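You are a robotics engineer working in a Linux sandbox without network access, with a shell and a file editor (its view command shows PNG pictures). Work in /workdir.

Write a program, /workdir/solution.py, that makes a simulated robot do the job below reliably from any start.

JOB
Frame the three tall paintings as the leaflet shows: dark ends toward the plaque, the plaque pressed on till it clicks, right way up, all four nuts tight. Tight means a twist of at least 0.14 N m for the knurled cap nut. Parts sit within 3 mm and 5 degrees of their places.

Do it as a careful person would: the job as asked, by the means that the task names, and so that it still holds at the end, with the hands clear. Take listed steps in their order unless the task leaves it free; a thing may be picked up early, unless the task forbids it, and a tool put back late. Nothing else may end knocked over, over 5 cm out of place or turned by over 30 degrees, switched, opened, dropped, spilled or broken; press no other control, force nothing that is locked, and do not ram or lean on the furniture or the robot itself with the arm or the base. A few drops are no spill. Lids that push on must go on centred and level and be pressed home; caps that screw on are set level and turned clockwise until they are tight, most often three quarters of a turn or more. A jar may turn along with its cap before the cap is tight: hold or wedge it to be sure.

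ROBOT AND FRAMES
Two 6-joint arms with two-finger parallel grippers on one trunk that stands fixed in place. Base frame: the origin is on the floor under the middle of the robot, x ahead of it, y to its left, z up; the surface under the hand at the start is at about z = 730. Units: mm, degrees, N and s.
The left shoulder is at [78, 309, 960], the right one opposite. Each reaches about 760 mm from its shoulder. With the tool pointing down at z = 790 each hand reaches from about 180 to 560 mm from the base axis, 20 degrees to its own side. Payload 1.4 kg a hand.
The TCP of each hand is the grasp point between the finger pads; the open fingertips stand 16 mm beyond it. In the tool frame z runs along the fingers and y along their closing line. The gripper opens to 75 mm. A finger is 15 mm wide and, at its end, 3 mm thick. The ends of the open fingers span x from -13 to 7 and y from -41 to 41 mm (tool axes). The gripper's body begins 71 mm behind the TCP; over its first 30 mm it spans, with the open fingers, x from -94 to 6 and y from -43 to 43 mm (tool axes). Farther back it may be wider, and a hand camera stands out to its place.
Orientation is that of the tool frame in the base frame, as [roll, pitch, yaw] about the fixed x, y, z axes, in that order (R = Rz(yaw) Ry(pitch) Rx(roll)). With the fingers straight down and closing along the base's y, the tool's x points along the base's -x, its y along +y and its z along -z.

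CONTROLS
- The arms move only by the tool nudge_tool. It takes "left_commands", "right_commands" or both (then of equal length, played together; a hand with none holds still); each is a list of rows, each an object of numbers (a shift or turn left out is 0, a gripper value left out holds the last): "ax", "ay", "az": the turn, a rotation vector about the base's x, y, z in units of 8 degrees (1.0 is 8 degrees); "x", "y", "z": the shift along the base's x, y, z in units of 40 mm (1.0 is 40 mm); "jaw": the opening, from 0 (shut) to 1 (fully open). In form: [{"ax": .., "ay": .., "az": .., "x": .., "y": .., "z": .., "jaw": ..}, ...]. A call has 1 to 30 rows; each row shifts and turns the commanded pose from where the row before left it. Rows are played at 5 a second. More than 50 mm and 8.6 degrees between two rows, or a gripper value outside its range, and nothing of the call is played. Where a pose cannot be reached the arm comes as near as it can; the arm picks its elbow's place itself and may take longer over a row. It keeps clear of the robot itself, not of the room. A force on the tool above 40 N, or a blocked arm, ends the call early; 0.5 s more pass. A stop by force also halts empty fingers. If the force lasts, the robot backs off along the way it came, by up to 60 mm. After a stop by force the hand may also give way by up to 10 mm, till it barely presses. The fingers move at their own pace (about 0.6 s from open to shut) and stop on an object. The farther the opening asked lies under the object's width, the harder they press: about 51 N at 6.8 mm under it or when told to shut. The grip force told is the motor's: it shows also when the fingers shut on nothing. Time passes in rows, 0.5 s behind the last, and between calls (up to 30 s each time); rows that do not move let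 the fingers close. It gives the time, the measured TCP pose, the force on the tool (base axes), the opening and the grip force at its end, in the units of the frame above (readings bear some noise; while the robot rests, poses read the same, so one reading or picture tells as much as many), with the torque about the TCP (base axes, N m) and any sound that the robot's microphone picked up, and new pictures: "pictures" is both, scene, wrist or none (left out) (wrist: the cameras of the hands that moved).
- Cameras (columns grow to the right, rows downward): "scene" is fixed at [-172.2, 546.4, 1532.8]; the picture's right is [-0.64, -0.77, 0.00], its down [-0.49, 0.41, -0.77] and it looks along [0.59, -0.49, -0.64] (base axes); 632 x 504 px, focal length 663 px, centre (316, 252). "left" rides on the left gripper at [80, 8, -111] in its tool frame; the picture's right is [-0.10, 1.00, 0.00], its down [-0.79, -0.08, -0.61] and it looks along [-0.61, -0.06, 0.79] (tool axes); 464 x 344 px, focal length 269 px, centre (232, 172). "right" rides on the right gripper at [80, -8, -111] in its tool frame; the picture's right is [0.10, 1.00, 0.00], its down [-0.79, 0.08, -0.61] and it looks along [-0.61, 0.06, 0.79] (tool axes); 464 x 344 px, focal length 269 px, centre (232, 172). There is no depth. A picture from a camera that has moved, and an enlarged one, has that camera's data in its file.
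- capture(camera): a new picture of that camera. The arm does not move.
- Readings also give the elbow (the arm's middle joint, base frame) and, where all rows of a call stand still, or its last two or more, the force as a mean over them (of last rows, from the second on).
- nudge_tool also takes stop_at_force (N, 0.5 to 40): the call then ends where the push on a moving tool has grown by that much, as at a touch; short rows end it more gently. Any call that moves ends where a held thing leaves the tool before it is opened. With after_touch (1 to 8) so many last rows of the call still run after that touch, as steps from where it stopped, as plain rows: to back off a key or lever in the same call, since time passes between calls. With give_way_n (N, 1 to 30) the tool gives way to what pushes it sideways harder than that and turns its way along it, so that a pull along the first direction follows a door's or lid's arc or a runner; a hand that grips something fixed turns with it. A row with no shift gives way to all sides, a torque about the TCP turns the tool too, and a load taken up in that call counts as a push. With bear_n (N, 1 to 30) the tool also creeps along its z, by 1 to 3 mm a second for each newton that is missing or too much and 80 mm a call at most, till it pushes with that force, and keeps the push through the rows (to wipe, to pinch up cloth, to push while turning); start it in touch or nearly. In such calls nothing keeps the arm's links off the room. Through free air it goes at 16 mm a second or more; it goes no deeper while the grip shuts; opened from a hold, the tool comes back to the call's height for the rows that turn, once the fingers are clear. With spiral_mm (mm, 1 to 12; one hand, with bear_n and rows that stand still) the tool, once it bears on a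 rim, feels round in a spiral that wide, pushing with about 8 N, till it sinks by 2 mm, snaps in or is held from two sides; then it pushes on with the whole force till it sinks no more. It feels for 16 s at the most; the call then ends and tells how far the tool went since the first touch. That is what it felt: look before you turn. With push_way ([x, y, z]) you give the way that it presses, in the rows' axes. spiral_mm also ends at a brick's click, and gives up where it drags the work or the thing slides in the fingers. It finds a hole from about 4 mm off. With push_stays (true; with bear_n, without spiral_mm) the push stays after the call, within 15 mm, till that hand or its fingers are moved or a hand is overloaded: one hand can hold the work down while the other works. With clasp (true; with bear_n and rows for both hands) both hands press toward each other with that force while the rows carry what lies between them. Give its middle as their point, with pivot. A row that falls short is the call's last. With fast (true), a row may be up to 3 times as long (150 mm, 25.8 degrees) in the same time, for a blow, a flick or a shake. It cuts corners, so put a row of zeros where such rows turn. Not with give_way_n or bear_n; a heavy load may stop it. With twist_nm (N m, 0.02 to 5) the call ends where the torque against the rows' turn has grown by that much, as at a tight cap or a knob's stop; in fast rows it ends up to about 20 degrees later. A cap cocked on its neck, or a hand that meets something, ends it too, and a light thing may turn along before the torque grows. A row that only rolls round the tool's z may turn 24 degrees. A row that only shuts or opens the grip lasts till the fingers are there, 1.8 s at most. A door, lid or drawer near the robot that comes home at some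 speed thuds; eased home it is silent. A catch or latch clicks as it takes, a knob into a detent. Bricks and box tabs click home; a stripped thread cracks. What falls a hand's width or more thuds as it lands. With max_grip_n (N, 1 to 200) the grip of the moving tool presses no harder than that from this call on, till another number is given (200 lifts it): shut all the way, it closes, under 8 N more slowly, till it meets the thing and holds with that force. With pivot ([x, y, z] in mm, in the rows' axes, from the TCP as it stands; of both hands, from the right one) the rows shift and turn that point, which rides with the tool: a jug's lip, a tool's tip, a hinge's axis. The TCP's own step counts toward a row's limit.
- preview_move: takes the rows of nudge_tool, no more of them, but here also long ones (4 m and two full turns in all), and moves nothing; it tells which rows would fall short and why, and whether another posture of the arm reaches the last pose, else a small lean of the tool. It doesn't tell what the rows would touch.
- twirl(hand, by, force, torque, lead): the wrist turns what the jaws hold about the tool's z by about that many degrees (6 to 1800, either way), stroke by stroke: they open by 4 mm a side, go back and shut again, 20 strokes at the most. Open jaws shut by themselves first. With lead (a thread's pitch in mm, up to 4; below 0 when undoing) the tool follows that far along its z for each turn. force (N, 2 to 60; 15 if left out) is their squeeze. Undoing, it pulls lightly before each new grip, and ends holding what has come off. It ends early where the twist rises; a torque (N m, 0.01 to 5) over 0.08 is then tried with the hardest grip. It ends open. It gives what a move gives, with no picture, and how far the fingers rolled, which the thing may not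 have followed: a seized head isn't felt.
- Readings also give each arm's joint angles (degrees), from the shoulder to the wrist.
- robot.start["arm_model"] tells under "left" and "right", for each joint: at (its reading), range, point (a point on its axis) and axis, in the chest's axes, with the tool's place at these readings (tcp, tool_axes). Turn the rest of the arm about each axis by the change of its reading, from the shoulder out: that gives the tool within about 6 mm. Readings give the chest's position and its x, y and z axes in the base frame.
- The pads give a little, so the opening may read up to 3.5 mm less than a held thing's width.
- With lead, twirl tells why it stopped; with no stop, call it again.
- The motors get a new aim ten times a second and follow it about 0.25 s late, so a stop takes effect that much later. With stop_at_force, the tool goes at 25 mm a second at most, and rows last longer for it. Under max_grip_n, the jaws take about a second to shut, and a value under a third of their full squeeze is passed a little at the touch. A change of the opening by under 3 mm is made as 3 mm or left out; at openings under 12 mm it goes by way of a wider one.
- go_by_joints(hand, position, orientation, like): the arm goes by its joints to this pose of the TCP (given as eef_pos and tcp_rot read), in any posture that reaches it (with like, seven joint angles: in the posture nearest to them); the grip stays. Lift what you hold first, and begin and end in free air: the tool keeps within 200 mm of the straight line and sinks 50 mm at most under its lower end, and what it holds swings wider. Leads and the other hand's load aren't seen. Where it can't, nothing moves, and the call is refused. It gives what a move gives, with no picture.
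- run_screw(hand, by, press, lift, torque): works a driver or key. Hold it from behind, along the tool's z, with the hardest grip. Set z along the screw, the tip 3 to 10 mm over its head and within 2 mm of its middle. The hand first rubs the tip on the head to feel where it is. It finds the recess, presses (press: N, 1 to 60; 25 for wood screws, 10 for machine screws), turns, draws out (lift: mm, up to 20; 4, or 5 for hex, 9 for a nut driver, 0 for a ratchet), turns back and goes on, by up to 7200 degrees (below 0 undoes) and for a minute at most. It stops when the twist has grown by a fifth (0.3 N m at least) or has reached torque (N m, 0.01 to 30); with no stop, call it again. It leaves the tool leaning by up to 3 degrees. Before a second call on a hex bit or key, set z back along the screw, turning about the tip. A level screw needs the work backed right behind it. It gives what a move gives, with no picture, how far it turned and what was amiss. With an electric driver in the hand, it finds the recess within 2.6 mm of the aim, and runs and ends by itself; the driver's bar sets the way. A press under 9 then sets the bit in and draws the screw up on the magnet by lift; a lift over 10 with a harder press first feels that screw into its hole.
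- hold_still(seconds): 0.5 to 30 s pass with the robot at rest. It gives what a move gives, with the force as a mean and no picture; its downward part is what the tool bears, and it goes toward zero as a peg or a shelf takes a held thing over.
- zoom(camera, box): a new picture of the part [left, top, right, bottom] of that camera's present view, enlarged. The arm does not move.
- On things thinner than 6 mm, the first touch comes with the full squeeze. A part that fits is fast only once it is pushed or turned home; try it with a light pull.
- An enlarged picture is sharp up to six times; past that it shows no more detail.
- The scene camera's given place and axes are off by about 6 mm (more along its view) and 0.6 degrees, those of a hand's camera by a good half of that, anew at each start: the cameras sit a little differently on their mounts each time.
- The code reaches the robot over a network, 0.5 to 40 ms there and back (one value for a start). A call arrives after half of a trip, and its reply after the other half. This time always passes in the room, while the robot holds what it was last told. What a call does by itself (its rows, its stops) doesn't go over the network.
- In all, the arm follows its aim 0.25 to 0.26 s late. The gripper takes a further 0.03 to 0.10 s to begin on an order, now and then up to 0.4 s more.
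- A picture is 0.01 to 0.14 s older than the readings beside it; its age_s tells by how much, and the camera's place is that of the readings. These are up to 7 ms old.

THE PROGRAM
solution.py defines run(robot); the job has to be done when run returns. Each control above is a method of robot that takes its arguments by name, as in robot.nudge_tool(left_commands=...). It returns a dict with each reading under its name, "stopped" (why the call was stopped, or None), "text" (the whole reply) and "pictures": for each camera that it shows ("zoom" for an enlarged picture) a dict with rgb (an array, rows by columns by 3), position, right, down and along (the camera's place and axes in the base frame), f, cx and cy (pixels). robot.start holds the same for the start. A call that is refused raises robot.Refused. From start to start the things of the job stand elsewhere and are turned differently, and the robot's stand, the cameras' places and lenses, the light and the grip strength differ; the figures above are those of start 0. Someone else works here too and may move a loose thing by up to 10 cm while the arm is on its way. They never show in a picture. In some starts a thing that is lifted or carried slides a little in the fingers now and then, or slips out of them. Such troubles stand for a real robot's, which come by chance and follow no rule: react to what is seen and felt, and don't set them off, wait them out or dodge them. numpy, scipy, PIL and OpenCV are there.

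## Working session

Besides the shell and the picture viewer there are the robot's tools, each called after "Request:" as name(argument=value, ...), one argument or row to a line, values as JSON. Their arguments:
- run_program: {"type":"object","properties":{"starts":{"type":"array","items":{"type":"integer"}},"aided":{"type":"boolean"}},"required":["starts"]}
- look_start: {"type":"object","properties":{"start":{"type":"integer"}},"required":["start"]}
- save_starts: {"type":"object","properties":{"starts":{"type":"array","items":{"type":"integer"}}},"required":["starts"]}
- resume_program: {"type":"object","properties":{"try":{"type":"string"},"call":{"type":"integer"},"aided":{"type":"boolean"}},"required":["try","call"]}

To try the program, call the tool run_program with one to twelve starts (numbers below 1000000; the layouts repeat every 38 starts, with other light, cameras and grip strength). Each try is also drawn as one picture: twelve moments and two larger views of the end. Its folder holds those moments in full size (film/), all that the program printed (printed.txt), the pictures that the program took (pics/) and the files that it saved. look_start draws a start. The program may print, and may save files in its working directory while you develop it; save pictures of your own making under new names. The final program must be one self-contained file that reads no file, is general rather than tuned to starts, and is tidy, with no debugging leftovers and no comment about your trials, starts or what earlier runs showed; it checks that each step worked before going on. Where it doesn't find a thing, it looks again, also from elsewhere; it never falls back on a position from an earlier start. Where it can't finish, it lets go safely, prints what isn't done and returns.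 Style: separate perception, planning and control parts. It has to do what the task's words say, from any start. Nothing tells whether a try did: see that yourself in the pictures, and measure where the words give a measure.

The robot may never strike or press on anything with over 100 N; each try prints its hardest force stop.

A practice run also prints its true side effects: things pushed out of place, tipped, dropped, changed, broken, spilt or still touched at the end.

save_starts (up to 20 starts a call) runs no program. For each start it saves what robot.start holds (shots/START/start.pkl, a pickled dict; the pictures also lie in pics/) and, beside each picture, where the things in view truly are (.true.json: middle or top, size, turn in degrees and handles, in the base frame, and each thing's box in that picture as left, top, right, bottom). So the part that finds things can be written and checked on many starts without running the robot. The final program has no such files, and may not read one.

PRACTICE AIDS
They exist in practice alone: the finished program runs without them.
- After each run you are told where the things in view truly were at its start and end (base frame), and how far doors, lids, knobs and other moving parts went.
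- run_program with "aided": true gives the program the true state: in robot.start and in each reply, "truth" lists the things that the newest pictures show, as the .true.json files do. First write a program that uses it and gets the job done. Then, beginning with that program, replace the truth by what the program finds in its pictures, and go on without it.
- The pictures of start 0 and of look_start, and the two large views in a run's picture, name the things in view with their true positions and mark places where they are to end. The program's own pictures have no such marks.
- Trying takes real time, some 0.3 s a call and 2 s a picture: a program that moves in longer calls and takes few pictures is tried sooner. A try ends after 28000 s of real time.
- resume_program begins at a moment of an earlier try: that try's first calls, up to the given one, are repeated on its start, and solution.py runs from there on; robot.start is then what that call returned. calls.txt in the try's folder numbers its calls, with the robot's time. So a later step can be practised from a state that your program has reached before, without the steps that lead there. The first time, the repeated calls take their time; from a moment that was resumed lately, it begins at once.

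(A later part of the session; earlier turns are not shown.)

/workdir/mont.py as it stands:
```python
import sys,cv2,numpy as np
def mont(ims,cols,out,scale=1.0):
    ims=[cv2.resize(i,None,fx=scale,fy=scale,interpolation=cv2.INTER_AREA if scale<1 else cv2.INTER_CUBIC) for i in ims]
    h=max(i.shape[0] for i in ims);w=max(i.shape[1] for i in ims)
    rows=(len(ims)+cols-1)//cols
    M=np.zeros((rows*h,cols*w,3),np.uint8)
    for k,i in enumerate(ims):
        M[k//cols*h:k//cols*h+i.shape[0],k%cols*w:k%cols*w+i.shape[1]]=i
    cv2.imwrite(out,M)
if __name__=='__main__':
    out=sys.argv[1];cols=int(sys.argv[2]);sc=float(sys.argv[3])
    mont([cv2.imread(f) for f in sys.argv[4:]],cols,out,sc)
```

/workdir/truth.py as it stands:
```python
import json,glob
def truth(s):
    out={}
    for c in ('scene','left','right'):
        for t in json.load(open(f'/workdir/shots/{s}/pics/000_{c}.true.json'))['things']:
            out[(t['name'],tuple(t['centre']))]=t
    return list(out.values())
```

```bash
cd /workdir; cat > solution.py <<'E'
import numpy as np, cv2, json, time, os, sys
from scipy.spatial.transform import Rotation as Ro
np.set_printoptions(precision=1,suppress=True,linewidth=160)
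DOWN=np.diag([-1.,1,-1])
def rz(a): return Ro.from_euler('z',a,degrees=True).as_matrix()
def ry(a): return Ro.from_euler('y',a,degrees=True).as_matrix()
def rx(a): return Ro.from_euler('x',a,degrees=True).as_matrix()
def run(robot):
    print(os.getcwd(),os.cpu_count(),os.path.exists('/workdir/truth.py'),sys.version)
    log=[]
    s=robot.start
    cmd={h:[np.array(s[h+'_eef_pos']),Ro.from_euler('xyz',s[h+'_tcp_rot'],degrees=True).as_matrix()] for h in ('left','right')}
    def go(h,p,R,pic=False,jaw=None,extra=0):
        p=np.array(p,float)
        d=p-cmd[h][0]; w=Ro.from_matrix(R@cmd[h][1].T).as_rotvec(degrees=True)
        n=int(max(1,np.ceil(np.linalg.norm(d)/35),np.ceil(np.linalg.norm(w)/8)))
        row=dict(x=d[0]/n/40,y=d[1]/n/40,z=d[2]/n/40,ax=w[0]/n/8,ay=w[1]/n/8,az=w[2]/n/8)
        if jaw is not None: row['jaw']=jaw
        t=time.time()
        r=robot.nudge_tool(**{h+'_commands':[row]*n+[{'x':0}]*extra},pictures='wrist' if pic else 'none')
        cmd[h]=[p,R]
        Rm=Ro.from_euler('xyz',r[h+'_tcp_rot'],degrees=True).as_matrix()
        print(h,'n',n,'t %.1f real %.2f'%(r['time'],time.time()-t),'cmd',p,'err',np.array(r[h+'_eef_pos'])-p,Ro.from_matrix(Rm@R.T).as_rotvec(degrees=True),'F',r[h+'_force'],r['stopped'])
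        log.append(dict(h=h,p=p.tolist(),R=R.tolist(),pic=pic,r={k:v for k,v in r.items() if k not in('pictures',)}))
        return r
    r=go('left',[300,350,950],DOWN)
    print(r['text'])
    h='right'
    p=np.array([430,-80,900.])
    r=go(h,p,DOWN,True)
    print(r['text'])
    for i in range(3): go(h,p,DOWN)
    for ax in range(3):
        for sg in (1,-1):
            for i in range(6):
                p[ax]+=sg*1.0; go(h,p.copy(),DOWN)
    for P,R in [([430,-80,960],DOWN),([450,-80,860],DOWN),([450,-80,810],DOWN),([400,-80,900],ry(20)@DOWN),([500,-80,860],ry(-20)@DOWN),([450,-80,880],rz(45)@DOWN),([450,-80,880],rz(90)@DOWN),([450,-80,880],rz(130)@DOWN),([450,-80,880],rz(0)@DOWN),([450,-80,880],rz(-45)@DOWN),([450,-80,880],rz(-75)@DOWN),([450,-80,880],rx(20)@DOWN),([450,-80,880],rx(-20)@DOWN),([430,-350,950],DOWN),([380,-350,850],DOWN),([500,-350,850],DOWN)]:
        go(h,P,R,True)
    t=time.time()
    robot.zoom(camera='right',box=[116,0,348,172])
    print(time.time()-t)
    json.dump(log,open('log.json','w'))
E
```

```text
(no output)
```

Request:
run_program(
  starts=[12],
)

```text
start 12: the program ran to its end; ended at 59 s after 58 calls; force stops 0; side effects: none; picture: runs/006_start12/film.png
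truly, at the start (base frame, mm): frame back board middle [449.0, -76.0, 752.0], turned -86.0 degrees; mounting cleat middle [352.0, -268.0, 745.0], turned -90.0 degrees; tall orange painting middle [500.0, -360.0, 746.0], turned -90.0 degrees; mounting cleat middle [352.0, -334.0, 745.0], turned -90.0 degrees; tall pink painting middle [500.0, -442.0, 746.0], turned -90.0 degrees; mounting cleat middle [352.0, -400.0, 745.0], turned -90.0 degrees; tall blue painting middle [500.0, -278.0, 746.0], turned -90.0 degrees; long frame rail middle [440.0, 317.0, 750.0], turned -3.0 degrees; short frame rail middle [434.0, 222.0, 750.0], turned -3.0 degrees; long frame rail middle [437.0, 269.0, 750.0], turned -3.0 degrees; short frame rail middle [432.0, 174.0, 750.0], turned -3.0 degrees; title plaque middle [352.0, -458.0, 745.0], turned 0.0 degrees; knurled cap nut middle [264.0, 120.0, 738.0], turned -90.0 degrees; knurled cap nut middle [394.0, 130.0, 746.0], turned -66.0 degrees; knurled cap nut middle [466.0, 82.0, 746.0], turned 172.0 degrees; knurled cap nut middle [509.0, 112.0, 746.0], turned -93.0 degrees
truly, at the end (base frame, mm): frame back board middle [449.0, -76.0, 752.0], turned -86.0 degrees; mounting cleat middle [352.0, -268.0, 745.0], turned -90.0 degrees; tall orange painting middle [500.0, -360.0, 746.0], turned -90.0 degrees; mounting cleat middle [352.0, -334.0, 745.0], turned -90.0 degrees; tall pink painting middle [500.0, -442.0, 746.0], turned -90.0 degrees; mounting cleat middle [352.0, -400.0, 745.0], turned -90.0 degrees; tall blue painting middle [500.0, -278.0, 746.0], turned -90.0 degrees; long frame rail middle [440.0, 317.0, 750.0], turned -3.0 degrees; short frame rail middle [434.0, 222.0, 750.0], turned -3.0 degrees; long frame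 rail middle [437.0, 269.0, 750.0], turned -3.0 degrees; short frame rail middle [432.0, 174.0, 750.0], turned -3.0 degrees; title plaque middle [352.0, -458.0, 745.0], turned 0.0 degrees; knurled cap nut middle [264.0, 120.0, 738.0], turned -90.0 degrees; knurled cap nut middle [394.0, 130.0, 746.0], turned -66.0 degrees; knurled cap nut middle [466.0, 82.0, 746.0], turned 172.0 degrees; knurled cap nut middle [509.0, 112.0, 746.0], turned -93.0 degrees
 -3.5] None
right n 1 t 28.7 real 0.37 cmd [430. -80. 905.] err [-0.6  1.5 -0.8] [0.4 0.3 0.2] F [-5.8, -3.1, -1.7] None
right n 1 t 29.4 real 0.36 cmd [430. -80. 904.] err [-0.5  1.7  0.2] [0.4 0.3 0.2] F [-5.7, -2.6, -1.5] None
right n 1 t 30.1 real 0.37 cmd [430. -80. 903.] err [-0.3  1.4  1.1] [0.4 0.3 0.1] F [-0.4, -0.3, 0.7] None
right n 1 t 30.9 real 0.36 cmd [430. -80. 902.] err [-0.5  1.6  2.1] [0.4 0.3 0.2] F [4.6, 2.5, 2.3] None
right n 1 t 31.6 real 0.65 cmd [430. -80. 901.] err [-0.5  1.6  3.1] [0.4 0.3 0.2] F [3.9, 2.4, 1.9] None
right n 1 t 32.3 real 0.36 cmd [430. -80. 900.] err [-0.3  1.8  3.9] [0.5 0.2 0.2] F [6.1, 3.0, 3.1] None
right n 2 t 33.2 real 0.75 cmd [430. -80. 960.] err [  0.3   1.4 -20. ] [ 0.8 -0.4  0.1] F [-3.5, -3.7, -2.5] None
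right n 3 t 34.4 real 0.97 cmd [450. -80. 860.] err [-6.2 -0.1 -0.1] [ 0.3  0.4 -0.2] F [1.1, 1.5, 1.3] None
right n 2 t 35.3 real 0.76 cmd [450. -80. 810.] err [-4.8  0.9 -2.4] [ 0.4  0.4 -0.1] F [0.3, 1.0, 1.3] None
right n 3 t 36.4 real 0.90 cmd [400. -80. 900.] err [ 18.8   2.2 -34.8] [ 0.4 -8.7 -0.2] F [-12.5, -5.7, -1.1] None
right n 5 t 37.9 real 1.10 cmd [500. -80. 860.] err [ -3.7  -5.1 -51.2] [-0.4 -0.8 -0. ] F [9.3, 5.0, -1.3] None
right n 7 t 40.0 real 1.29 cmd [450. -80. 880.] err [ 16.3  -4.7 -32.4] [ 5.1 -5.8 -1.8] F [-10.7, -6.8, -2.1] None
right n 6 t 41.7 real 1.30 cmd [450. -80. 880.] err [ 18.2  -3.  -37.2] [ 6.4 -0.9 -3.1] F [5.9, 1.9, 1.4] None
right n 6 t 43.4 real 1.17 cmd [450. -80. 880.] err [ 16.3  -3.3 -45.7] [ 4.3  4.3 -2.9] F [8.7, 5.2, -0.5] None
right n 17 t 47.3 real 2.22 cmd [450. -80. 880.] err [ 10.7   0.1 -31. ] [ 1.2 -6.3  3. ] F [-1.8, -1.2, 1.1] None
right n 6 t 49.1 real 1.67 cmd [450. -80. 880.] err [ 12.6   3.2 -46.9] [-3.9 -4.   3.2] F [8.4, 5.5, -1.6] None
right n 4 t 50.4 real 1.24 cmd [450. -80. 880.] err [ 13.5   3.3 -44.7] [-5.7 -1.6  2.9] F [10.6, 4.7, -1.4] None
right n 10 t 53.1 real 1.77 cmd [450. -80. 880.] err [  7.8  -3.9 -39.8] [-1.1 -5.  -3. ] F [-6.6, -1.5, -1.4] None
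right n 5 t 54.6 real 2.12 cmd [450. -80. 880.] err [ 21.7  11.2 -32.4] [ 5.  -8.   2.7] F [-8.1, -4.7, -1.5] None
right n 8 t 56.8 real 2.12 cmd [ 430. -350.  950.] err [ 14.3  -2.4 -48.3] [-1.4 -5.9 -2.4] F [2.3, -1.1, -2.2] None
right n 4 t 58.1 real 1.13 cmd [ 380. -350.  850.] err [  3.9   1.9 -37.8] [ 0.1 -3.2 -0.3] F [5.4, 0.1, -1.0] None
right n 4 t 59.4 real 1.38 cmd [ 500. -350.  850.] err [ 19.9  -7.3 -30.9] [-0.6 -9.3  0.2] F [-8.0, -0.1, 0.2] None
0.414229154586792
```

```bash
cd /workdir; cut -c1-170 runs/006_start12/printed.txt | head -85; ls runs/006_start12 runs/006_start12/pics | head -30
```

```text
/workdir/runs/006_start12 2 True 3.13.15 (main, Aug  5 2026, 12:25:43) [GCC 15.3.0]
left n 8 t 2.1 real 1.19 cmd [300. 350. 950.] err [-0.8 -5.6 -2.6] [-0.2  0.8  1.8] F [1.2, -0.3, -0.3] None
time: 2.1
left_eef_pos: [299.2, 344.4, 947.4]
left_tcp_rot: [-179.8, -0.8, -178.2]
left_force: [1.2, -0.3, -0.3]
left_moment: [-0.09, -0.01, 0.07]
left_opening: 75.0
left_gripper_force: 0.2
left_joint angles: [-9.2, 4.5, 0.0, 107.5, 68.8, 90.0, -7.4]
left_elbow: [99.8, 307.0, 1223.0]
right_eef_pos: [277.6, -184.3, 1005.6]
right_tcp_rot: [179.3, -0.2, -179.8]
right_force: [-0.4, 0.5, -0.8]
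right_moment: [0.0, -0.01, 0.0]
right_opening: 75.0
right_gripper_force: 0.1
right_joint angles: [23.5, 3.1, 0.0, 95.6, 81.2, 89.3, 23.3]
right_elbow: [91.9, -286.1, 1224.2]
left joints allow a turn about the tool's z of: [110.0, -130.0]
chest position: [0.0, 0.2, 960.0]
chest axes: [[1.0, 0.0, 0.0], [0.0, 1.0, 0.0], [0.0, 0.0, 1.0]]
right n 7 t 4.0 real 1.24 cmd [430. -80. 900.] err [ 2.2 -2.2  5.1] [ 1.2 -0.8  0.3] F [-7.2, -4.5, -3.4] None
time: 4.0
left_eef_pos: [298.8, 347.4, 947.3]
left_tcp_rot: [-179.8, -0.8, -179.7]
left_force: [1.4, -0.9, -1.0]
left_moment: [-0.01, 0.02, 0.05]
left_opening: 75.0
left_gripper_force: 0.0
left_joint angles: [-9.6, 4.5, 0.0, 107.5, 68.8, 90.0, -9.3]
left_elbow: [99.8, 307.0, 1223.0]
right_eef_pos: [432.2, -82.2, 905.1]
right_tcp_rot: [178.8, 0.8, -179.7]
right_force: [-7.2, -4.5, -3.4]
right_moment: [0.06, -0.03, 0.09]
right_opening: 75.0
right_gripper_force: 0.0
right_joint angles: [27.4, 46.8, 0.0, 55.8, 76.1, 89.3, 27.1]
right_elbow: [249.1, -202.1, 1141.0]
right joints allow a turn about the tool's z of: [90.0, -150.0]
chest position: [0.0, 0.2, 960.0]
chest axes: [[1.0, 0.0, -0.0001], [0.0, 1.0, 0.0], [0.0001, 0.0, 1.0]]
right n 1 t 4.8 real 0.40 cmd [430. -80. 900.] err [ 0.8 -3.1  6.2] [ 0.9 -0.3  0.3] F [-10.0, -6.0, -3.5] None
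right n 1 t 5.5 real 0.40 cmd [430. -80. 900.] err [ 0.8 -3.1  6.2] [ 0.9 -0.3  0.3] F [-9.6, -5.6, -2.8] None
right n 1 t 6.2 real 0.57 cmd [430. -80. 900.] err [ 0.9 -3.   6.2] [ 0.9 -0.3  0.3] F [-10.8, -6.7, -2.9] None
right n 1 t 6.9 real 0.35 cmd [431. -80. 900.] err [ 0.3 -2.8  6.7] [ 1.  -0.4  0.3] F [-11.6, -6.2, -2.1] None
right n 1 t 7.7 real 0.42 cmd [432. -80. 900.] err [-0.5 -2.4  6. ] [ 0.9 -0.4  0.3] F [-11.2, -7.1, -3.0] None
right n 1 t 8.4 real 0.41 cmd [433. -80. 900.] err [-1.3 -2.5  5.1] [ 0.9 -0.3  0.3] F [-11.8, -6.4, -2.8] None
right n 1 t 9.1 real 0.42 cmd [434. -80. 900.] err [-0.7 -1.8  5.5] [ 1.  -0.5  0.3] F [-12.2, -6.7, -3.2] None
right n 1 t 9.8 real 0.36 cmd [435. -80. 900.] err [-0.8 -1.3  5.3] [ 1.  -0.5  0.3] F [-11.8, -6.7, -4.1] None
right n 1 t 10.5 real 0.35 cmd [436. -80. 900.] err [-0.2 -0.8  4.9] [ 1.  -0.5  0.2] F [-11.7, -5.6, -3.5] None
right n 1 t 11.2 real 0.53 cmd [435. -80. 900.] err [ 0.5 -0.8  4.9] [ 1.  -0.5  0.2] F [-9.5, -5.5, -2.0] None
right n 1 t 12.0 real 0.35 cmd [434. -80. 900.] err [ 1.5 -0.7  4.9] [ 1.  -0.5  0.3] F [-2.5, -0.6, 0.0] None
right n 1 t 12.7 real 0.34 cmd [433. -80. 900.] err [ 2.3 -0.5  4.9] [ 1.  -0.5  0.3] F [0.8, 0.4, 0.7] None
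right n 1 t 13.4 real 0.38 cmd [432. -80. 900.] err [ 3.  -0.4  4.9] [ 1.  -0.5  0.3] F [5.4, 3.2, 2.3] None
right n 1 t 14.1 real 0.38 cmd [431. -80. 900.] err [ 3.6 -0.4  4.6] [ 0.9 -0.4  0.3] F [6.4, 1.8, 2.6] None
right n 1 t 14.8 real 0.36 cmd [430. -80. 900.] err [ 1.2 -2.3  1.3] [0.5 0.4 0.3] F [6.6, 2.9, 1.9] None
right n 1 t 15.6 real 0.35 cmd [430. -79. 900.] err [ 1.  -2.4  1. ] [0.6 0.3 0.3] F [3.6, 0.5, 1.8] None
right n 1 t 16.3 real 0.57 cmd [430. -78. 900.] err [ 0.2 -1.9  1. ] [0.6 0.3 0.3] F [5.5, 1.6, 2.7] None
right n 1 t 17.0 real 0.34 cmd [430. -77. 900.] err [-0.1 -2.2  0.8] [0.5 0.3 0.3] F [-0.7, -1.1, -0.8] None
right n 1 t 17.7 real 0.35 cmd [430. -76. 900.] err [-0.9 -2.1  1.1] [0.5 0.3 0.3] F [-2.2, -1.9, -1.5] None
right n 1 t 18.4 real 0.34 cmd [430. -75. 900.] err [-1.  -2.8  1.1] [0.5 0.4 0.2] F [-5.4, -4.7, -1.6] None
right n 1 t 19.2 real 0.34 cmd [430. -74. 900.] err [-1.1 -3.6  1.1] [0.5 0.4 0.2] F [-5.7, -4.4, -1.7] None
right n 1 t 19.9 real 0.34 cmd [430. -75. 900.] err [-1.  -2.6  1.1] [0.5 0.3 0.2] F [-6.1, -4.1, -2.1] None
right n 1 t 20.6 real 0.34 cmd [430. -76. 900.] err [-0.9 -1.7  1.1] [0.5 0.3 0.2] F [-2.4, -1.7, -1.0] None
right n 1 t 21.3 real 0.55 cmd [430. -77. 900.] err [-0.8 -1.   1.2] [0.6 0.3 0.2] F [-1.2, -1.1, -0.2] None
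right n 1 t 22.1 real 0.38 cmd [430. -78. 900.] err [-0.7  0.   1.2] [0.5 0.3 0.2] F [-0.8, -0.6, -0.1] None
right n 1 t 22.9 real 0.35 cmd [430. -79. 900.] err [-0.6  0.7  1.1] [0.4 0.3 0.2] F [-1.8, -1.0, 0.0] None
right n 1 t 23.6 real 0.34 cmd [430. -80. 900.] err [-0.5  1.6  1.1] [0.5 0.3 0.2] F [0.4, 0.4, -0.2] None
right n 1 t 24.3 real 0.36 cmd [430. -80. 901.] err [-0.1  1.3  0. ] [0.4 0.3 0.1] F [1.3, 0.8, 0.9] None
right n 1 t 25.0 real 0.34 cmd [430. -80. 902.] err [-0.1  1.3 -1. ] [0.4 0.3 0.1] F [2.0, 1.0, 0.6] None
right n 1 t 25.7 real 0.34 cmd [430. -80. 903.] err [-0.2  1.2 -1.9] [0.4 0.3 0.1] F [-7.0, -3.5, -3.8] None
right n 1 t 26.4 real 0.56 cmd [430. -80. 904.] err [-0.7  1.  -2.7] [0.3 0.4 0.1] F [-8.0, -3.4, -3.8] None
right n 1 t 27.2 real 0.50 cmd [430. -80. 905.] err [-1.2  1.1 -3.6] [0.3 0.5 0.1] F [-7.4, -4.9, -4.2] None
right n 1 t 28.0 real 0.41 cmd [430. -80. 906.] err [-1.6  0.9 -3.3] [0.3 0.5 0.2] F [-8.2, -4.6, -3.5] None
right n 1 t 28.7 real 0.37 cmd [430. -80. 905.] err [-0.6  1.5 -0.8] [0.4 0.3 0.2] F [-5.8, -3.1, -1.7] None
right n 1 t 29.4 real 0.36 cmd [430. -80. 904.] err [-0.5  1.7  0.2] [0.4 0.3 0.2] F [-5.7, -2.6, -1.5] None
right n 1 t 30.1 real 0.37 cmd [430. -80. 903.] err [-0.3  1.4  1.1] [0.4 0.3 0.1] F [-0.4, -0.3, 0.7] None
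right n 1 t 30.9 real 0.36 cmd [430. -80. 902.] err [-0.5  1.6  2.1] [0.4 0.3 0.2] F [4.6, 2.5, 2.3] None
right n 1 t 31.6 real 0.65 cmd [430. -80. 901.] err [-0.5  1.6  3.1] [0.4 0.3 0.2] F [3.9, 2.4, 1.9] None
right n 1 t 32.3 real 0.36 cmd [430. -80. 900.] err [-0.3  1.8  3.9] [0.5 0.2 0.2] F [6.1, 3.0, 3.1] None
right n 2 t 33.2 real 0.75 cmd [430. -80. 960.] err [  0.3   1.4 -20. ] [ 0.8 -0.4  0.1] F [-3.5, -3.7, -2.5] None
right n 3 t 34.4 real 0.97 cmd [450. -80. 860.] err [-6.2 -0.1 -0.1] [ 0.3  0.4 -0.2] F [1.1, 1.5, 1.3] None
right n 2 t 35.3 real 0.76 cmd [450. -80. 810.] err [-4.8  0.9 -2.4] [ 0.4  0.4 -0.1] F [0.3, 1.0, 1.3] None
runs/006_start12:
calls.txt
film
film.png
log.json
pics
printed.txt
solution.py

runs/006_start12/pics:
000_left.json
000_left.png
000_right.json
000_right.png
000_scene.json
000_scene.png
002_right.json
002_right.png
048_right.json
048_right.png
049_right.json
049_right.png
050_right.json
050_right.png
051_right.json
051_right.png
053_right.json
053_right.png
054_right.json
054_right.png
```

```bash
cd /workdir; python3 - <<'E'
import json
L=json.load(open('runs/006_start12/log.json'))
for e in L[41:]:
    r=e['r']
    extra=[l for l in r['text'].split('\n') if not l.startswith(('left_','right_','chest','time'))]
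    print(e['p'],r['right_eef_pos'],r['right_joint angles'],extra)
print([k for k in L[-1]['r']])
E
python3 mont.py v/a.png 4 1 $(ls runs/006_start12/pics/0[0-9][0-9]_right.png | tail -16)
```

```text
[430.0, -80.0, 960.0] [430.3, -78.6, 940.0] [27.9, 48.9, 0.0, 44.2, 86.2, 89.5, 27.8] ['right hand out of reach, approached as far as the arm can: row 2 (row 2: joint 4 at its end (1 is at the shoulder); short by 12.0 mm and 0.0 degrees)', "right joints allow a turn about the tool's z of: [90.0, -10.0]"]
[450.0, -80.0, 860.0] [443.8, -80.1, 859.9] [27.0, 52.9, 0.0, 55.4, 72.0, 89.5, 27.2] ["right joints allow a turn about the tool's z of: [90.0, -150.0]"]
[450.0, -80.0, 810.0] [445.2, -79.1, 807.6] [27.0, 55.8, 0.0, 61.9, 62.5, 89.5, 27.1] ["right joints allow a turn about the tool's z of: [90.0, -150.0]"]
[400.0, -80.0, 900.0] [418.8, -77.8, 865.2] [27.0, 59.8, 0.0, 44.0, 86.2, 84.6, 26.6] ['right hand out of reach, approached as far as the arm can: row 3 (row 3: joint 4 at its end (1 is at the shoulder); short by 29.0 mm and 6.0 degrees)', "right joints allow a turn about the tool's z of: [90.0, -10.0]"]
[500.0, -80.0, 860.0] [496.3, -85.1, 808.8] [27.3, 46.7, 0.0, 78.2, 36.6, 99.7, 25.7] ["right joints allow a turn about the tool's z of: [90.0, -150.0]"]
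[450.0, -80.0, 880.0] [466.3, -84.7, 847.6] [28.7, 49.7, 0.0, 63.0, 59.8, 88.5, -14.4] ["right joints allow a turn about the tool's z of: [140.0, -100.0]"]
[450.0, -80.0, 880.0] [468.2, -83.0, 842.8] [30.7, 49.4, 0.0, 64.6, 61.9, 85.1, -55.9] ["right joints allow a turn about the tool's z of: [180.0, -50.0]"]
[450.0, -80.0, 880.0] [466.3, -83.3, 834.3] [31.4, 47.8, 0.0, 69.5, 64.0, 84.2, -95.9] ["right joints allow a turn about the tool's z of: [220.0, -10.0]"]
[450.0, -80.0, 880.0] [460.7, -79.9, 849.0] [27.1, 49.9, 0.0, 62.4, 61.6, 91.7, 24.1] ["right joints allow a turn about the tool's z of: [90.0, -150.0]"]
[450.0, -80.0, 880.0] [462.6, -76.8, 833.1] [25.8, 49.7, 0.0, 66.4, 61.8, 95.2, 67.5] ["right joints allow a turn about the tool's z of: [40.0, -190.0]"]
[450.0, -80.0, 880.0] [463.5, -76.7, 835.3] [25.7, 47.0, 0.0, 70.7, 63.1, 95.9, 97.8] ["right joints allow a turn about the tool's z of: [10.0, -220.0]"]
[450.0, -80.0, 880.0] [457.8, -83.9, 840.2] [20.7, 42.8, 0.0, 79.6, 45.3, 74.6, 24.5] ["right joints allow a turn about the tool's z of: [90.0, -140.0]"]
[450.0, -80.0, 880.0] [471.7, -68.8, 847.6] [32.6, 65.9, 0.0, 33.6, 81.4, 107.2, 31.4] ["right joints allow a turn about the tool's z of: [80.0, -150.0]"]
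[430.0, -350.0, 950.0] [444.3, -352.4, 901.7] [-6.9, 31.4, 0.0, 81.5, 61.1, 90.8, -4.6] ["right joints allow a turn about the tool's z of: [130.0, -110.0]"]
[380.0, -350.0, 850.0] [383.9, -348.1, 812.2] [-7.7, 28.5, 0.0, 108.2, 40.1, 89.5, -7.4] ["right joints allow a turn about the tool's z of: [130.0, -110.0]"]
[500.0, -350.0, 850.0] [519.9, -357.3, 819.1] [-6.7, 50.6, 0.0, 67.9, 52.2, 89.5, -6.8] ["right joints allow a turn about the tool's z of: [130.0, -110.0]"]
['stopped', 'text', 'time', 'left_eef_pos', 'left_tcp_rot', 'left_force', 'left_moment', 'left_opening', 'left_gripper_force', 'left_joint angles', 'left_elbow', 'right_eef_pos', 'right_tcp_rot', 'right_force', 'right_moment', 'right_opening', 'right_gripper_force', 'right_joint angles', 'right_elbow', "right joints allow a turn about the tool's z of", 'chest position', 'chest axes']
```

View /workdir/v/a.png

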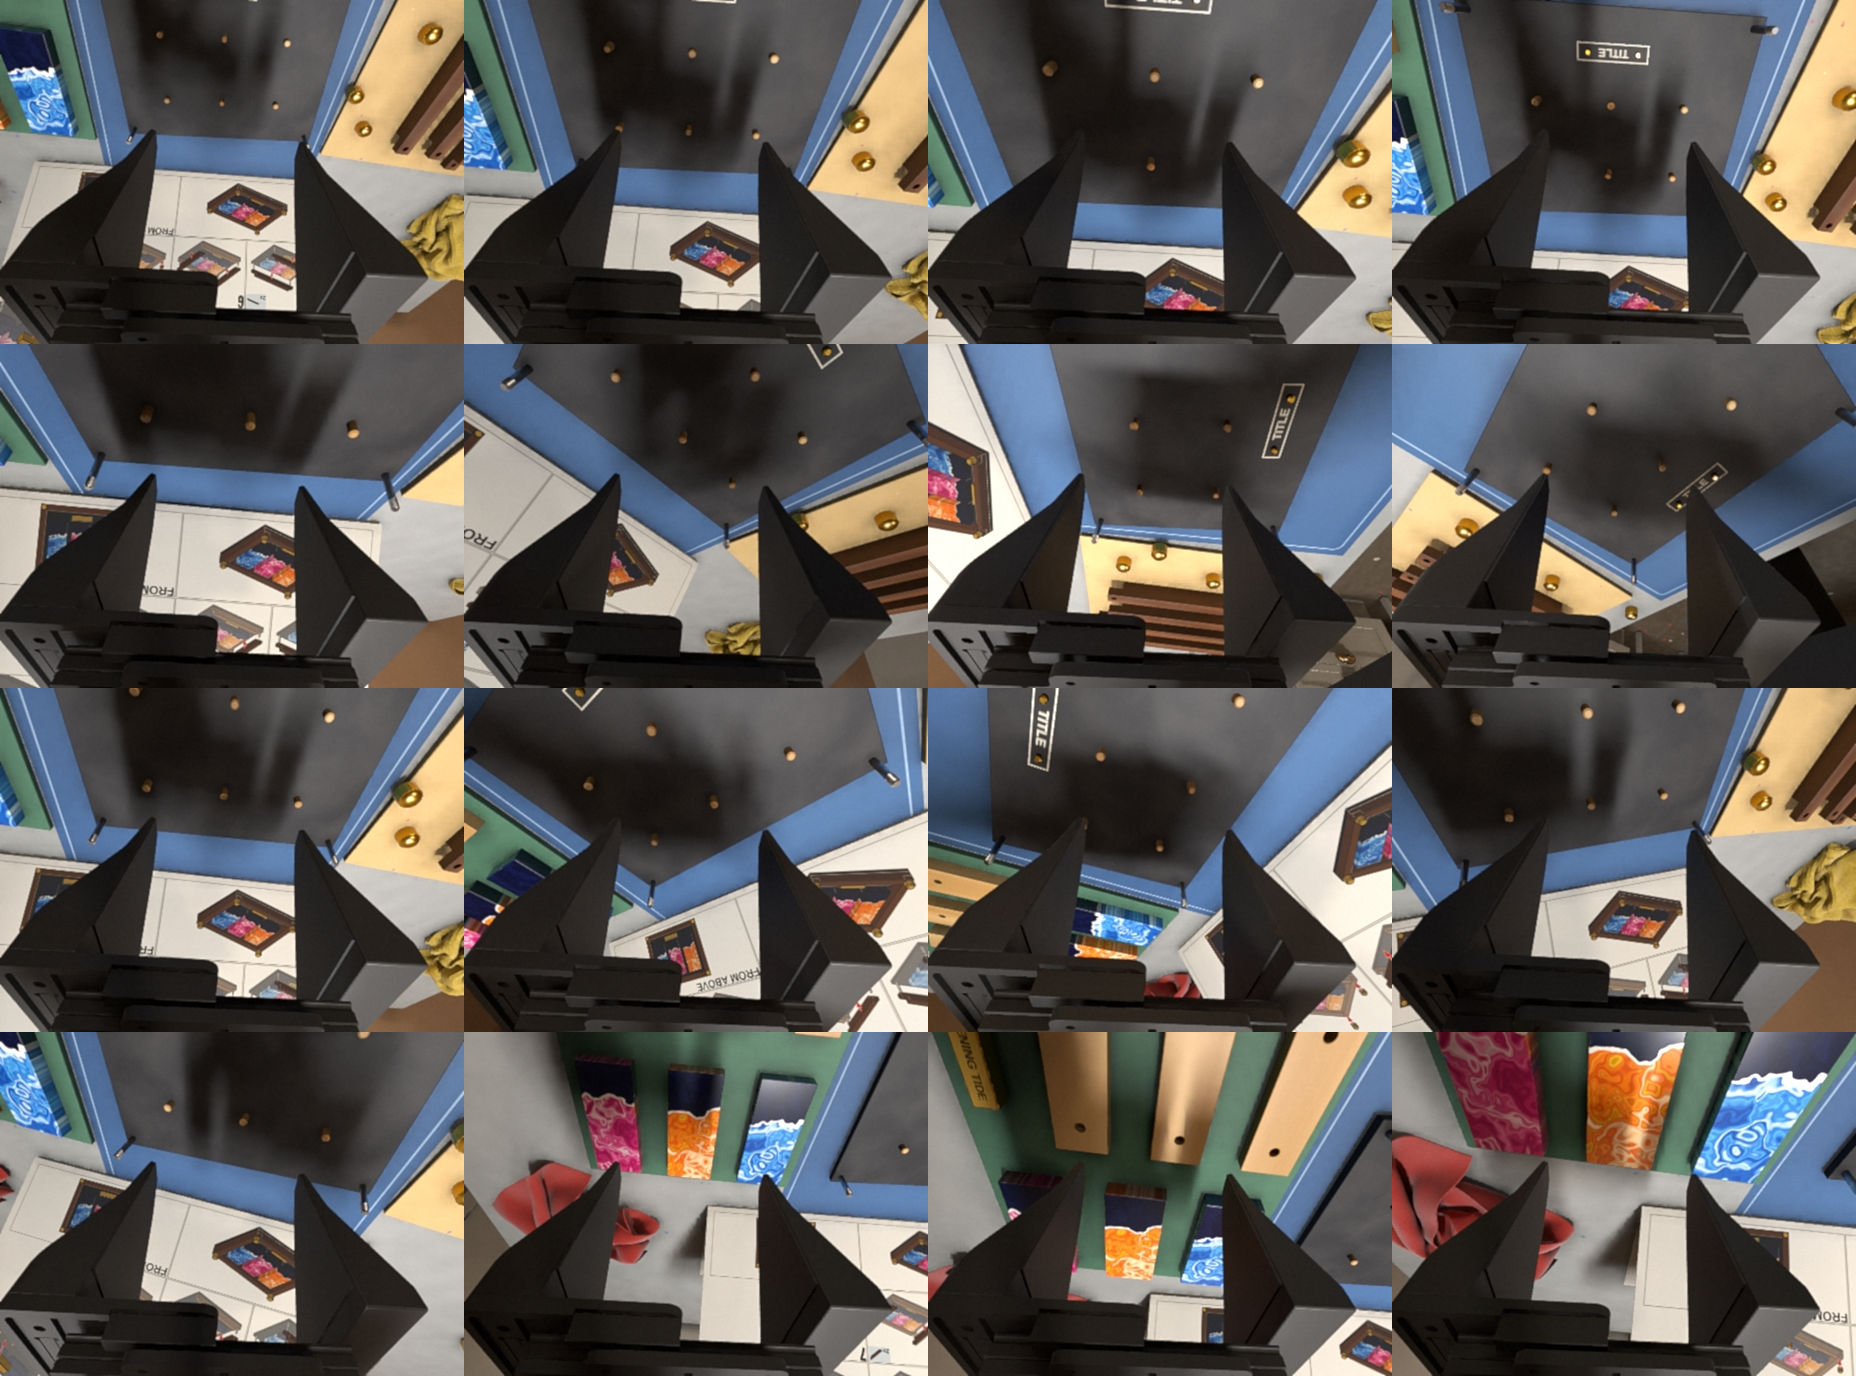

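```bash
mkdir -p /workdir/src; cd /workdir; cat > src/a_geom.py <<'E'
import itertools

import cv2
import numpy as np
from scipy.spatial.transform import Rotation

# ======================================================================
# Geometry helpers. Poses are 4x4 matrices; lengths in mm, angles in degrees.
# ======================================================================

EX, EY, EZ = np.eye(3)


def unit(v):
    return np.asarray(v, float) / np.linalg.norm(v)


def wrap(angle, period=360.0):
    return (angle + period / 2) % period - period / 2


def rot(vector):
    """Rotation matrix of a rotation vector."""
    return cv2.Rodrigues(np.radians(np.asarray(vector, float)))[0]


def rotvec(R):
    return Rotation.from_matrix(R).as_rotvec(degrees=True)


def pose(p=(0, 0, 0), R=None):
    T = np.eye(4)
    T[:3, 3] = p
    if R is not None:
        T[:3, :3] = R
    return T


def flat_pose(x, y, z, yaw=0.0):
    return pose((x, y, z), rot(EZ * yaw))


def inv(T):
    return pose(-T[:3, :3].T @ T[:3, 3], T[:3, :3].T)


def apply(T, points):
    return np.asarray(points, float) @ T[:3, :3].T + T[:3, 3]


def moved(T, step):
    """T shifted by step[:3] and turned about its own origin by step[3:], in the outer axes."""
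    return pose(T[:3, 3] + step[:3], rot(step[3:]) @ T[:3, :3])


def step_between(A, B):
    """The step for which moved(A, step) is B."""
    return np.r_[B[:3, 3] - A[:3, 3], rotvec(B[:3, :3] @ A[:3, :3].T)]


def shifted(T, shift):
    return pose(T[:3, 3] + shift, T[:3, :3])


def raised(T, height):
    return shifted(T, EZ * height)


def yaw_of(T):
    return np.degrees(np.arctan2(T[1, 0], T[0, 0]))


def tilt_of(T):
    return np.degrees(np.arccos(np.clip(T[2, 2], -1, 1)))


# ======================================================================
# Arm kinematics. Joint 1 and joint 6 count anticlockwise seen from above for both arms.
# ======================================================================

BASES = {'left': np.array([60.0, 300.0, 960.0]), 'right': np.array([60.0, -300.0, 960.0])}
SHOULDER_OUT, UPPER_ARM, WRIST_DROP = 20.0, 264.0, 74.0
FOREARM, FOREARM_BEND = np.hypot(245.0, 60.0), np.degrees(np.arctan2(60.0, 245.0))
WRIST_IN_TOOL = np.array([-44.0, 0.0, -166.3])
TOOL_DOWN = np.diag([-1.0, 1.0, -1.0])
JOINT_LOW = np.array([-100.0, -40.0, 22.0, -84.0, -80.0, -115.0])
JOINT_HIGH = np.array([100.0, 110.0, 170.0, 84.0, 80.0, 115.0])


def forward(hand, q):
    """Pose of the TCP at the joint angles q."""
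    upper, fore, last = np.radians([q[1], q[1] + q[2] - FOREARM_BEND, q[1] + q[2] + q[3]])
    r = SHOULDER_OUT + UPPER_ARM * np.sin(upper) + FOREARM * np.sin(fore) + WRIST_DROP * np.sin(last)
    z = UPPER_ARM * np.cos(upper) + FOREARM * np.cos(fore) + WRIST_DROP * np.cos(last)
    swing = rot(EZ * q[0])
    R = swing @ rot(EY * (q[1] + q[2] + q[3] - 180)) @ rot(EX * q[4]) @ rot(EZ * q[5]) @ TOOL_DOWN
    return pose(BASES[hand] + swing @ [r, 0, z] - R @ WRIST_IN_TOOL, R)


def inverse(hand, T):
    """Joint angles for the TCP pose T (elbow up), or None beyond the arm's length."""
    w = apply(T, WRIST_IN_TOOL) - BASES[hand]
    swing = np.degrees(np.arctan2(w[1], w[0]))
    M = rot(EZ * -swing) @ T[:3, :3] @ TOOL_DOWN
    side = np.degrees(np.arcsin(np.clip(-M[1, 2], -1, 1)))
    last = np.degrees(np.arctan2(M[0, 2], M[2, 2])) + 180
    spin = np.degrees(np.arctan2(M[1, 0], M[1, 1]))
    r = np.hypot(w[0], w[1]) - SHOULDER_OUT - WRIST_DROP * np.sin(np.radians(last))
    z = w[2] - WRIST_DROP * np.cos(np.radians(last))
    c = (r * r + z * z - UPPER_ARM ** 2 - FOREARM ** 2) / (2 * UPPER_ARM * FOREARM)
    if abs(c) > 1:
        return None
    bend = np.arccos(c)
    upper = np.degrees(np.arctan2(r, z) - np.arctan2(FOREARM * np.sin(bend), UPPER_ARM + FOREARM * c))
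    elbow = np.degrees(bend) + FOREARM_BEND
    return np.array([swing, upper, elbow, last - upper - elbow, side, spin])


def joint_margin(hand, T):
    """Degrees left to the nearest joint limit; negative where the pose is out of reach."""
    q = inverse(hand, T)
    return -99.0 if q is None else float(np.minimum(q - JOINT_LOW, JOINT_HIGH - q).min())


def jacobian(hand, q):
    T = forward(hand, q)
    return np.array([step_between(T, forward(hand, q + 0.01 * e)) * 100 for e in np.eye(6)]).T
E
python3 - <<'E'
import json,sys
sys.path.insert(0,'src')
from a_geom import *
np.set_printoptions(precision=1,suppress=True,linewidth=160)
L=json.load(open('runs/006_start12/log.json'))
for e in L[:2]+L[41:]:
    r=e['r'];h=e['h']
    T=pose(r[h+'_eef_pos'],Rotation.from_euler('xyz',r[h+'_tcp_rot'],degrees=True).as_matrix())
    q=inverse(h,T)
    print(q,r[h+'_joint angles'],np.abs(step_between(T,forward(h,q))).max().round(4))
E
```

```text
[  9.2   4.5 107.5  68.8  -0.1  -7.4] [-9.2, 4.5, 0.0, 107.5, 68.8, 90.0, -7.4] 0.0
[ 27.4  46.8  55.8  76.1   0.7 -27.1] [27.4, 46.8, 0.0, 55.8, 76.1, 89.3, 27.1] 0.0
[ 27.9  48.9  44.1  86.2   0.5 -27.8] [27.9, 48.9, 0.0, 44.2, 86.2, 89.5, 27.8] 0.0
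[ 27.   52.8  55.4  72.    0.4 -27.2] [27.0, 52.9, 0.0, 55.4, 72.0, 89.5, 27.2] 0.0
[ 27.   55.9  61.8  62.5   0.5 -27.1] [27.0, 55.8, 0.0, 61.9, 62.5, 89.5, 27.1] 0.0
[ 26.9  59.7  44.2  86.    5.5 -26.6] [27.0, 59.8, 0.0, 44.0, 86.2, 84.6, 26.6] 0.0
[ 27.3  46.7  78.2  36.6  -9.7 -25.7] [27.3, 46.7, 0.0, 78.2, 36.6, 99.7, 25.7] 0.0
[28.7 49.7 63.1 59.7  1.5 14.3] [28.7, 49.7, 0.0, 63.0, 59.8, 88.5, -14.4] 0.0
[30.7 49.4 64.6 61.8  4.9 56. ] [30.7, 49.4, 0.0, 64.6, 61.9, 85.1, -55.9] 0.0
[31.4 47.8 69.5 64.   5.9 95.8] [31.4, 47.8, 0.0, 69.5, 64.0, 84.2, -95.9] 0.0
[ 27.1  49.8  62.5  61.5  -1.7 -24.1] [27.1, 49.9, 0.0, 62.4, 61.6, 91.7, 24.1] 0.0
[ 25.8  49.7  66.4  61.9  -5.2 -67.6] [25.8, 49.7, 0.0, 66.4, 61.8, 95.2, 67.5] 0.0
[ 25.7  47.1  70.5  63.3  -5.8 -97.8] [25.7, 47.0, 0.0, 70.7, 63.1, 95.9, 97.8] 0.0
[ 20.7  42.8  79.6  45.2  15.4 -24.5] [20.7, 42.8, 0.0, 79.6, 45.3, 74.6, 24.5] 0.0
[ 32.6  65.9  33.5  81.4 -17.2 -31.4] [32.6, 65.9, 0.0, 33.6, 81.4, 107.2, 31.4] 0.0
[-6.9 31.4 81.6 61.1 -0.8  4.6] [-6.9, 31.4, 0.0, 81.5, 61.1, 90.8, -4.6] 0.0
[ -7.7  28.5 108.2  40.1   0.5   7.4] [-7.7, 28.5, 0.0, 108.2, 40.1, 89.5, -7.4] 0.0
[-6.6 50.5 68.  52.1  0.5  6.8] [-6.7, 50.6, 0.0, 67.9, 52.2, 89.5, -6.8] 0.0
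```

```bash
cd /workdir; cat > src/dev_rec.py <<'E'
import json, time, pickle
np.set_printoptions(precision=2,suppress=True,linewidth=170)
class Rec:
    """Development only: logs every call."""
    def __init__(self, robot):
        self.robot=robot; self.start=robot.start; self.Refused=robot.Refused; self.log=[('start',{},self.slim(robot.start))]; self.n=0
    def slim(self,r):
        out={k:v for k,v in r.items() if k!='pictures'}
        out['pictures']={c:{**{k:v for k,v in p.items() if k!='rgb'},'png':cv2.imencode('.jpg',p['rgb'],[1,97,cv2.IMWRITE_JPEG_SAMPLING_FACTOR,cv2.IMWRITE_JPEG_SAMPLING_FACTOR_444])[1].tobytes()} for c,p in (r.get('pictures') or {}).items()}
        return out
    def __getattr__(self,name):
        f=getattr(self.robot,name)
        def call(**kw):
            r=f(**kw); self.n+=1; self.log.append((name,kw,self.slim(r))); return r
        return call
    def save(self):
        pickle.dump(self.log,open('log.pkl','wb'))
E
cat > src/exp2.py <<'E'
def run(robot):
    robot=Rec(robot); t0=time.time(); print('wall',t0%10000)
    rng=np.random.default_rng(1)
    def meas(r,h): return pose(r[h+'_eef_pos'],Rotation.from_euler('xyz',r[h+'_tcp_rot'],degrees=True).as_matrix())
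    s=robot.start
    cmd={h:meas(s,h) for h in ('left','right')}
    notes=[]
    def go(h,T,pic=False,jaw=None,extra=0,tag=''):
        d=step_between(cmd[h],T)
        n=int(max(1,np.ceil(np.linalg.norm(d[:3])/35),np.ceil(np.linalg.norm(d[3:])/8)))
        row=dict(zip(('x','y','z','ax','ay','az'),(d/n/[40,40,40,8,8,8]).tolist()))
        if jaw is not None: row['jaw']=jaw
        r=robot.nudge_tool(**{h+'_commands':[row]*n+[{'x':0}]*extra},pictures='wrist' if pic else 'none')
        cmd[h]=T
        notes.append((robot.n,tag,h,T,meas(r,h)))
        if 'out of reach' in r['text']: print('SHORT',r['text'][:200])
        return r
    B=[t for t in s['truth'] if t['name']=='frame back board'][0]
    c=np.array(B['centre'],float); c[2]=740
    home={'left':pose([280,400,950],TOOL_DOWN),'right':pose([280,-400,950],TOOL_DOWN)}
    for h in home: go(h,home[h])
    for h in ('right','left'):
        k=0
        while k<22:
            R=rot(EZ*rng.uniform(-130,130))@rot(EY*rng.uniform(-20,10))@rot(EX*rng.uniform(-8,8))@TOOL_DOWN
            p=c+rot(EZ*yaw_of(pose(R=R@TOOL_DOWN)))@[rng.uniform(-70,0),rng.uniform(-30,30),0]+[0,0,rng.uniform(70,150)]
            T=pose(p,R)
            if joint_margin(h,T)<3: continue
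            d=step_between(cmd[h],T)
            if min(joint_margin(h,moved(cmd[h],d*f)) for f in np.linspace(0,1,12))<0 or np.linalg.norm(d[3:])>100: continue
            if k==0: 
                go(h,pose([330,np.sign(BASES[h][1])*150,900],TOOL_DOWN))
                d=step_between(cmd[h],T)
                if min(joint_margin(h,moved(cmd[h],d*f)) for f in np.linspace(0,1,12))<0: continue
            go(h,T,True,extra=3,tag='pic'); k+=1
            if k==22:
                for jaw in (0.66,0.33,0.0,1.0):
                    go(h,T,True,jaw=jaw,extra=3,tag='jaw')
                    robot.zoom(camera=h,box=[116,86,348,258])
                if h=='right':
                    q=inverse(h,T)
                    for i in range(40):
                        go(h,forward(h,q+rng.normal(0,[0.5,0.5,0.5,1,1,1])*(1 if i<20 else 0.4)),tag='small',extra=1)
        go(h,pose([330,np.sign(BASES[h][1])*150,900],TOOL_DOWN))
        go(h,home[h])
    robot.save(); pickle.dump(notes,open('notes.pkl','wb')); print('wall',time.time()%10000,time.time()-t0)
E
cat src/a_geom.py src/dev_rec.py src/exp2.py > solution.py
```

```text
(no output)
```

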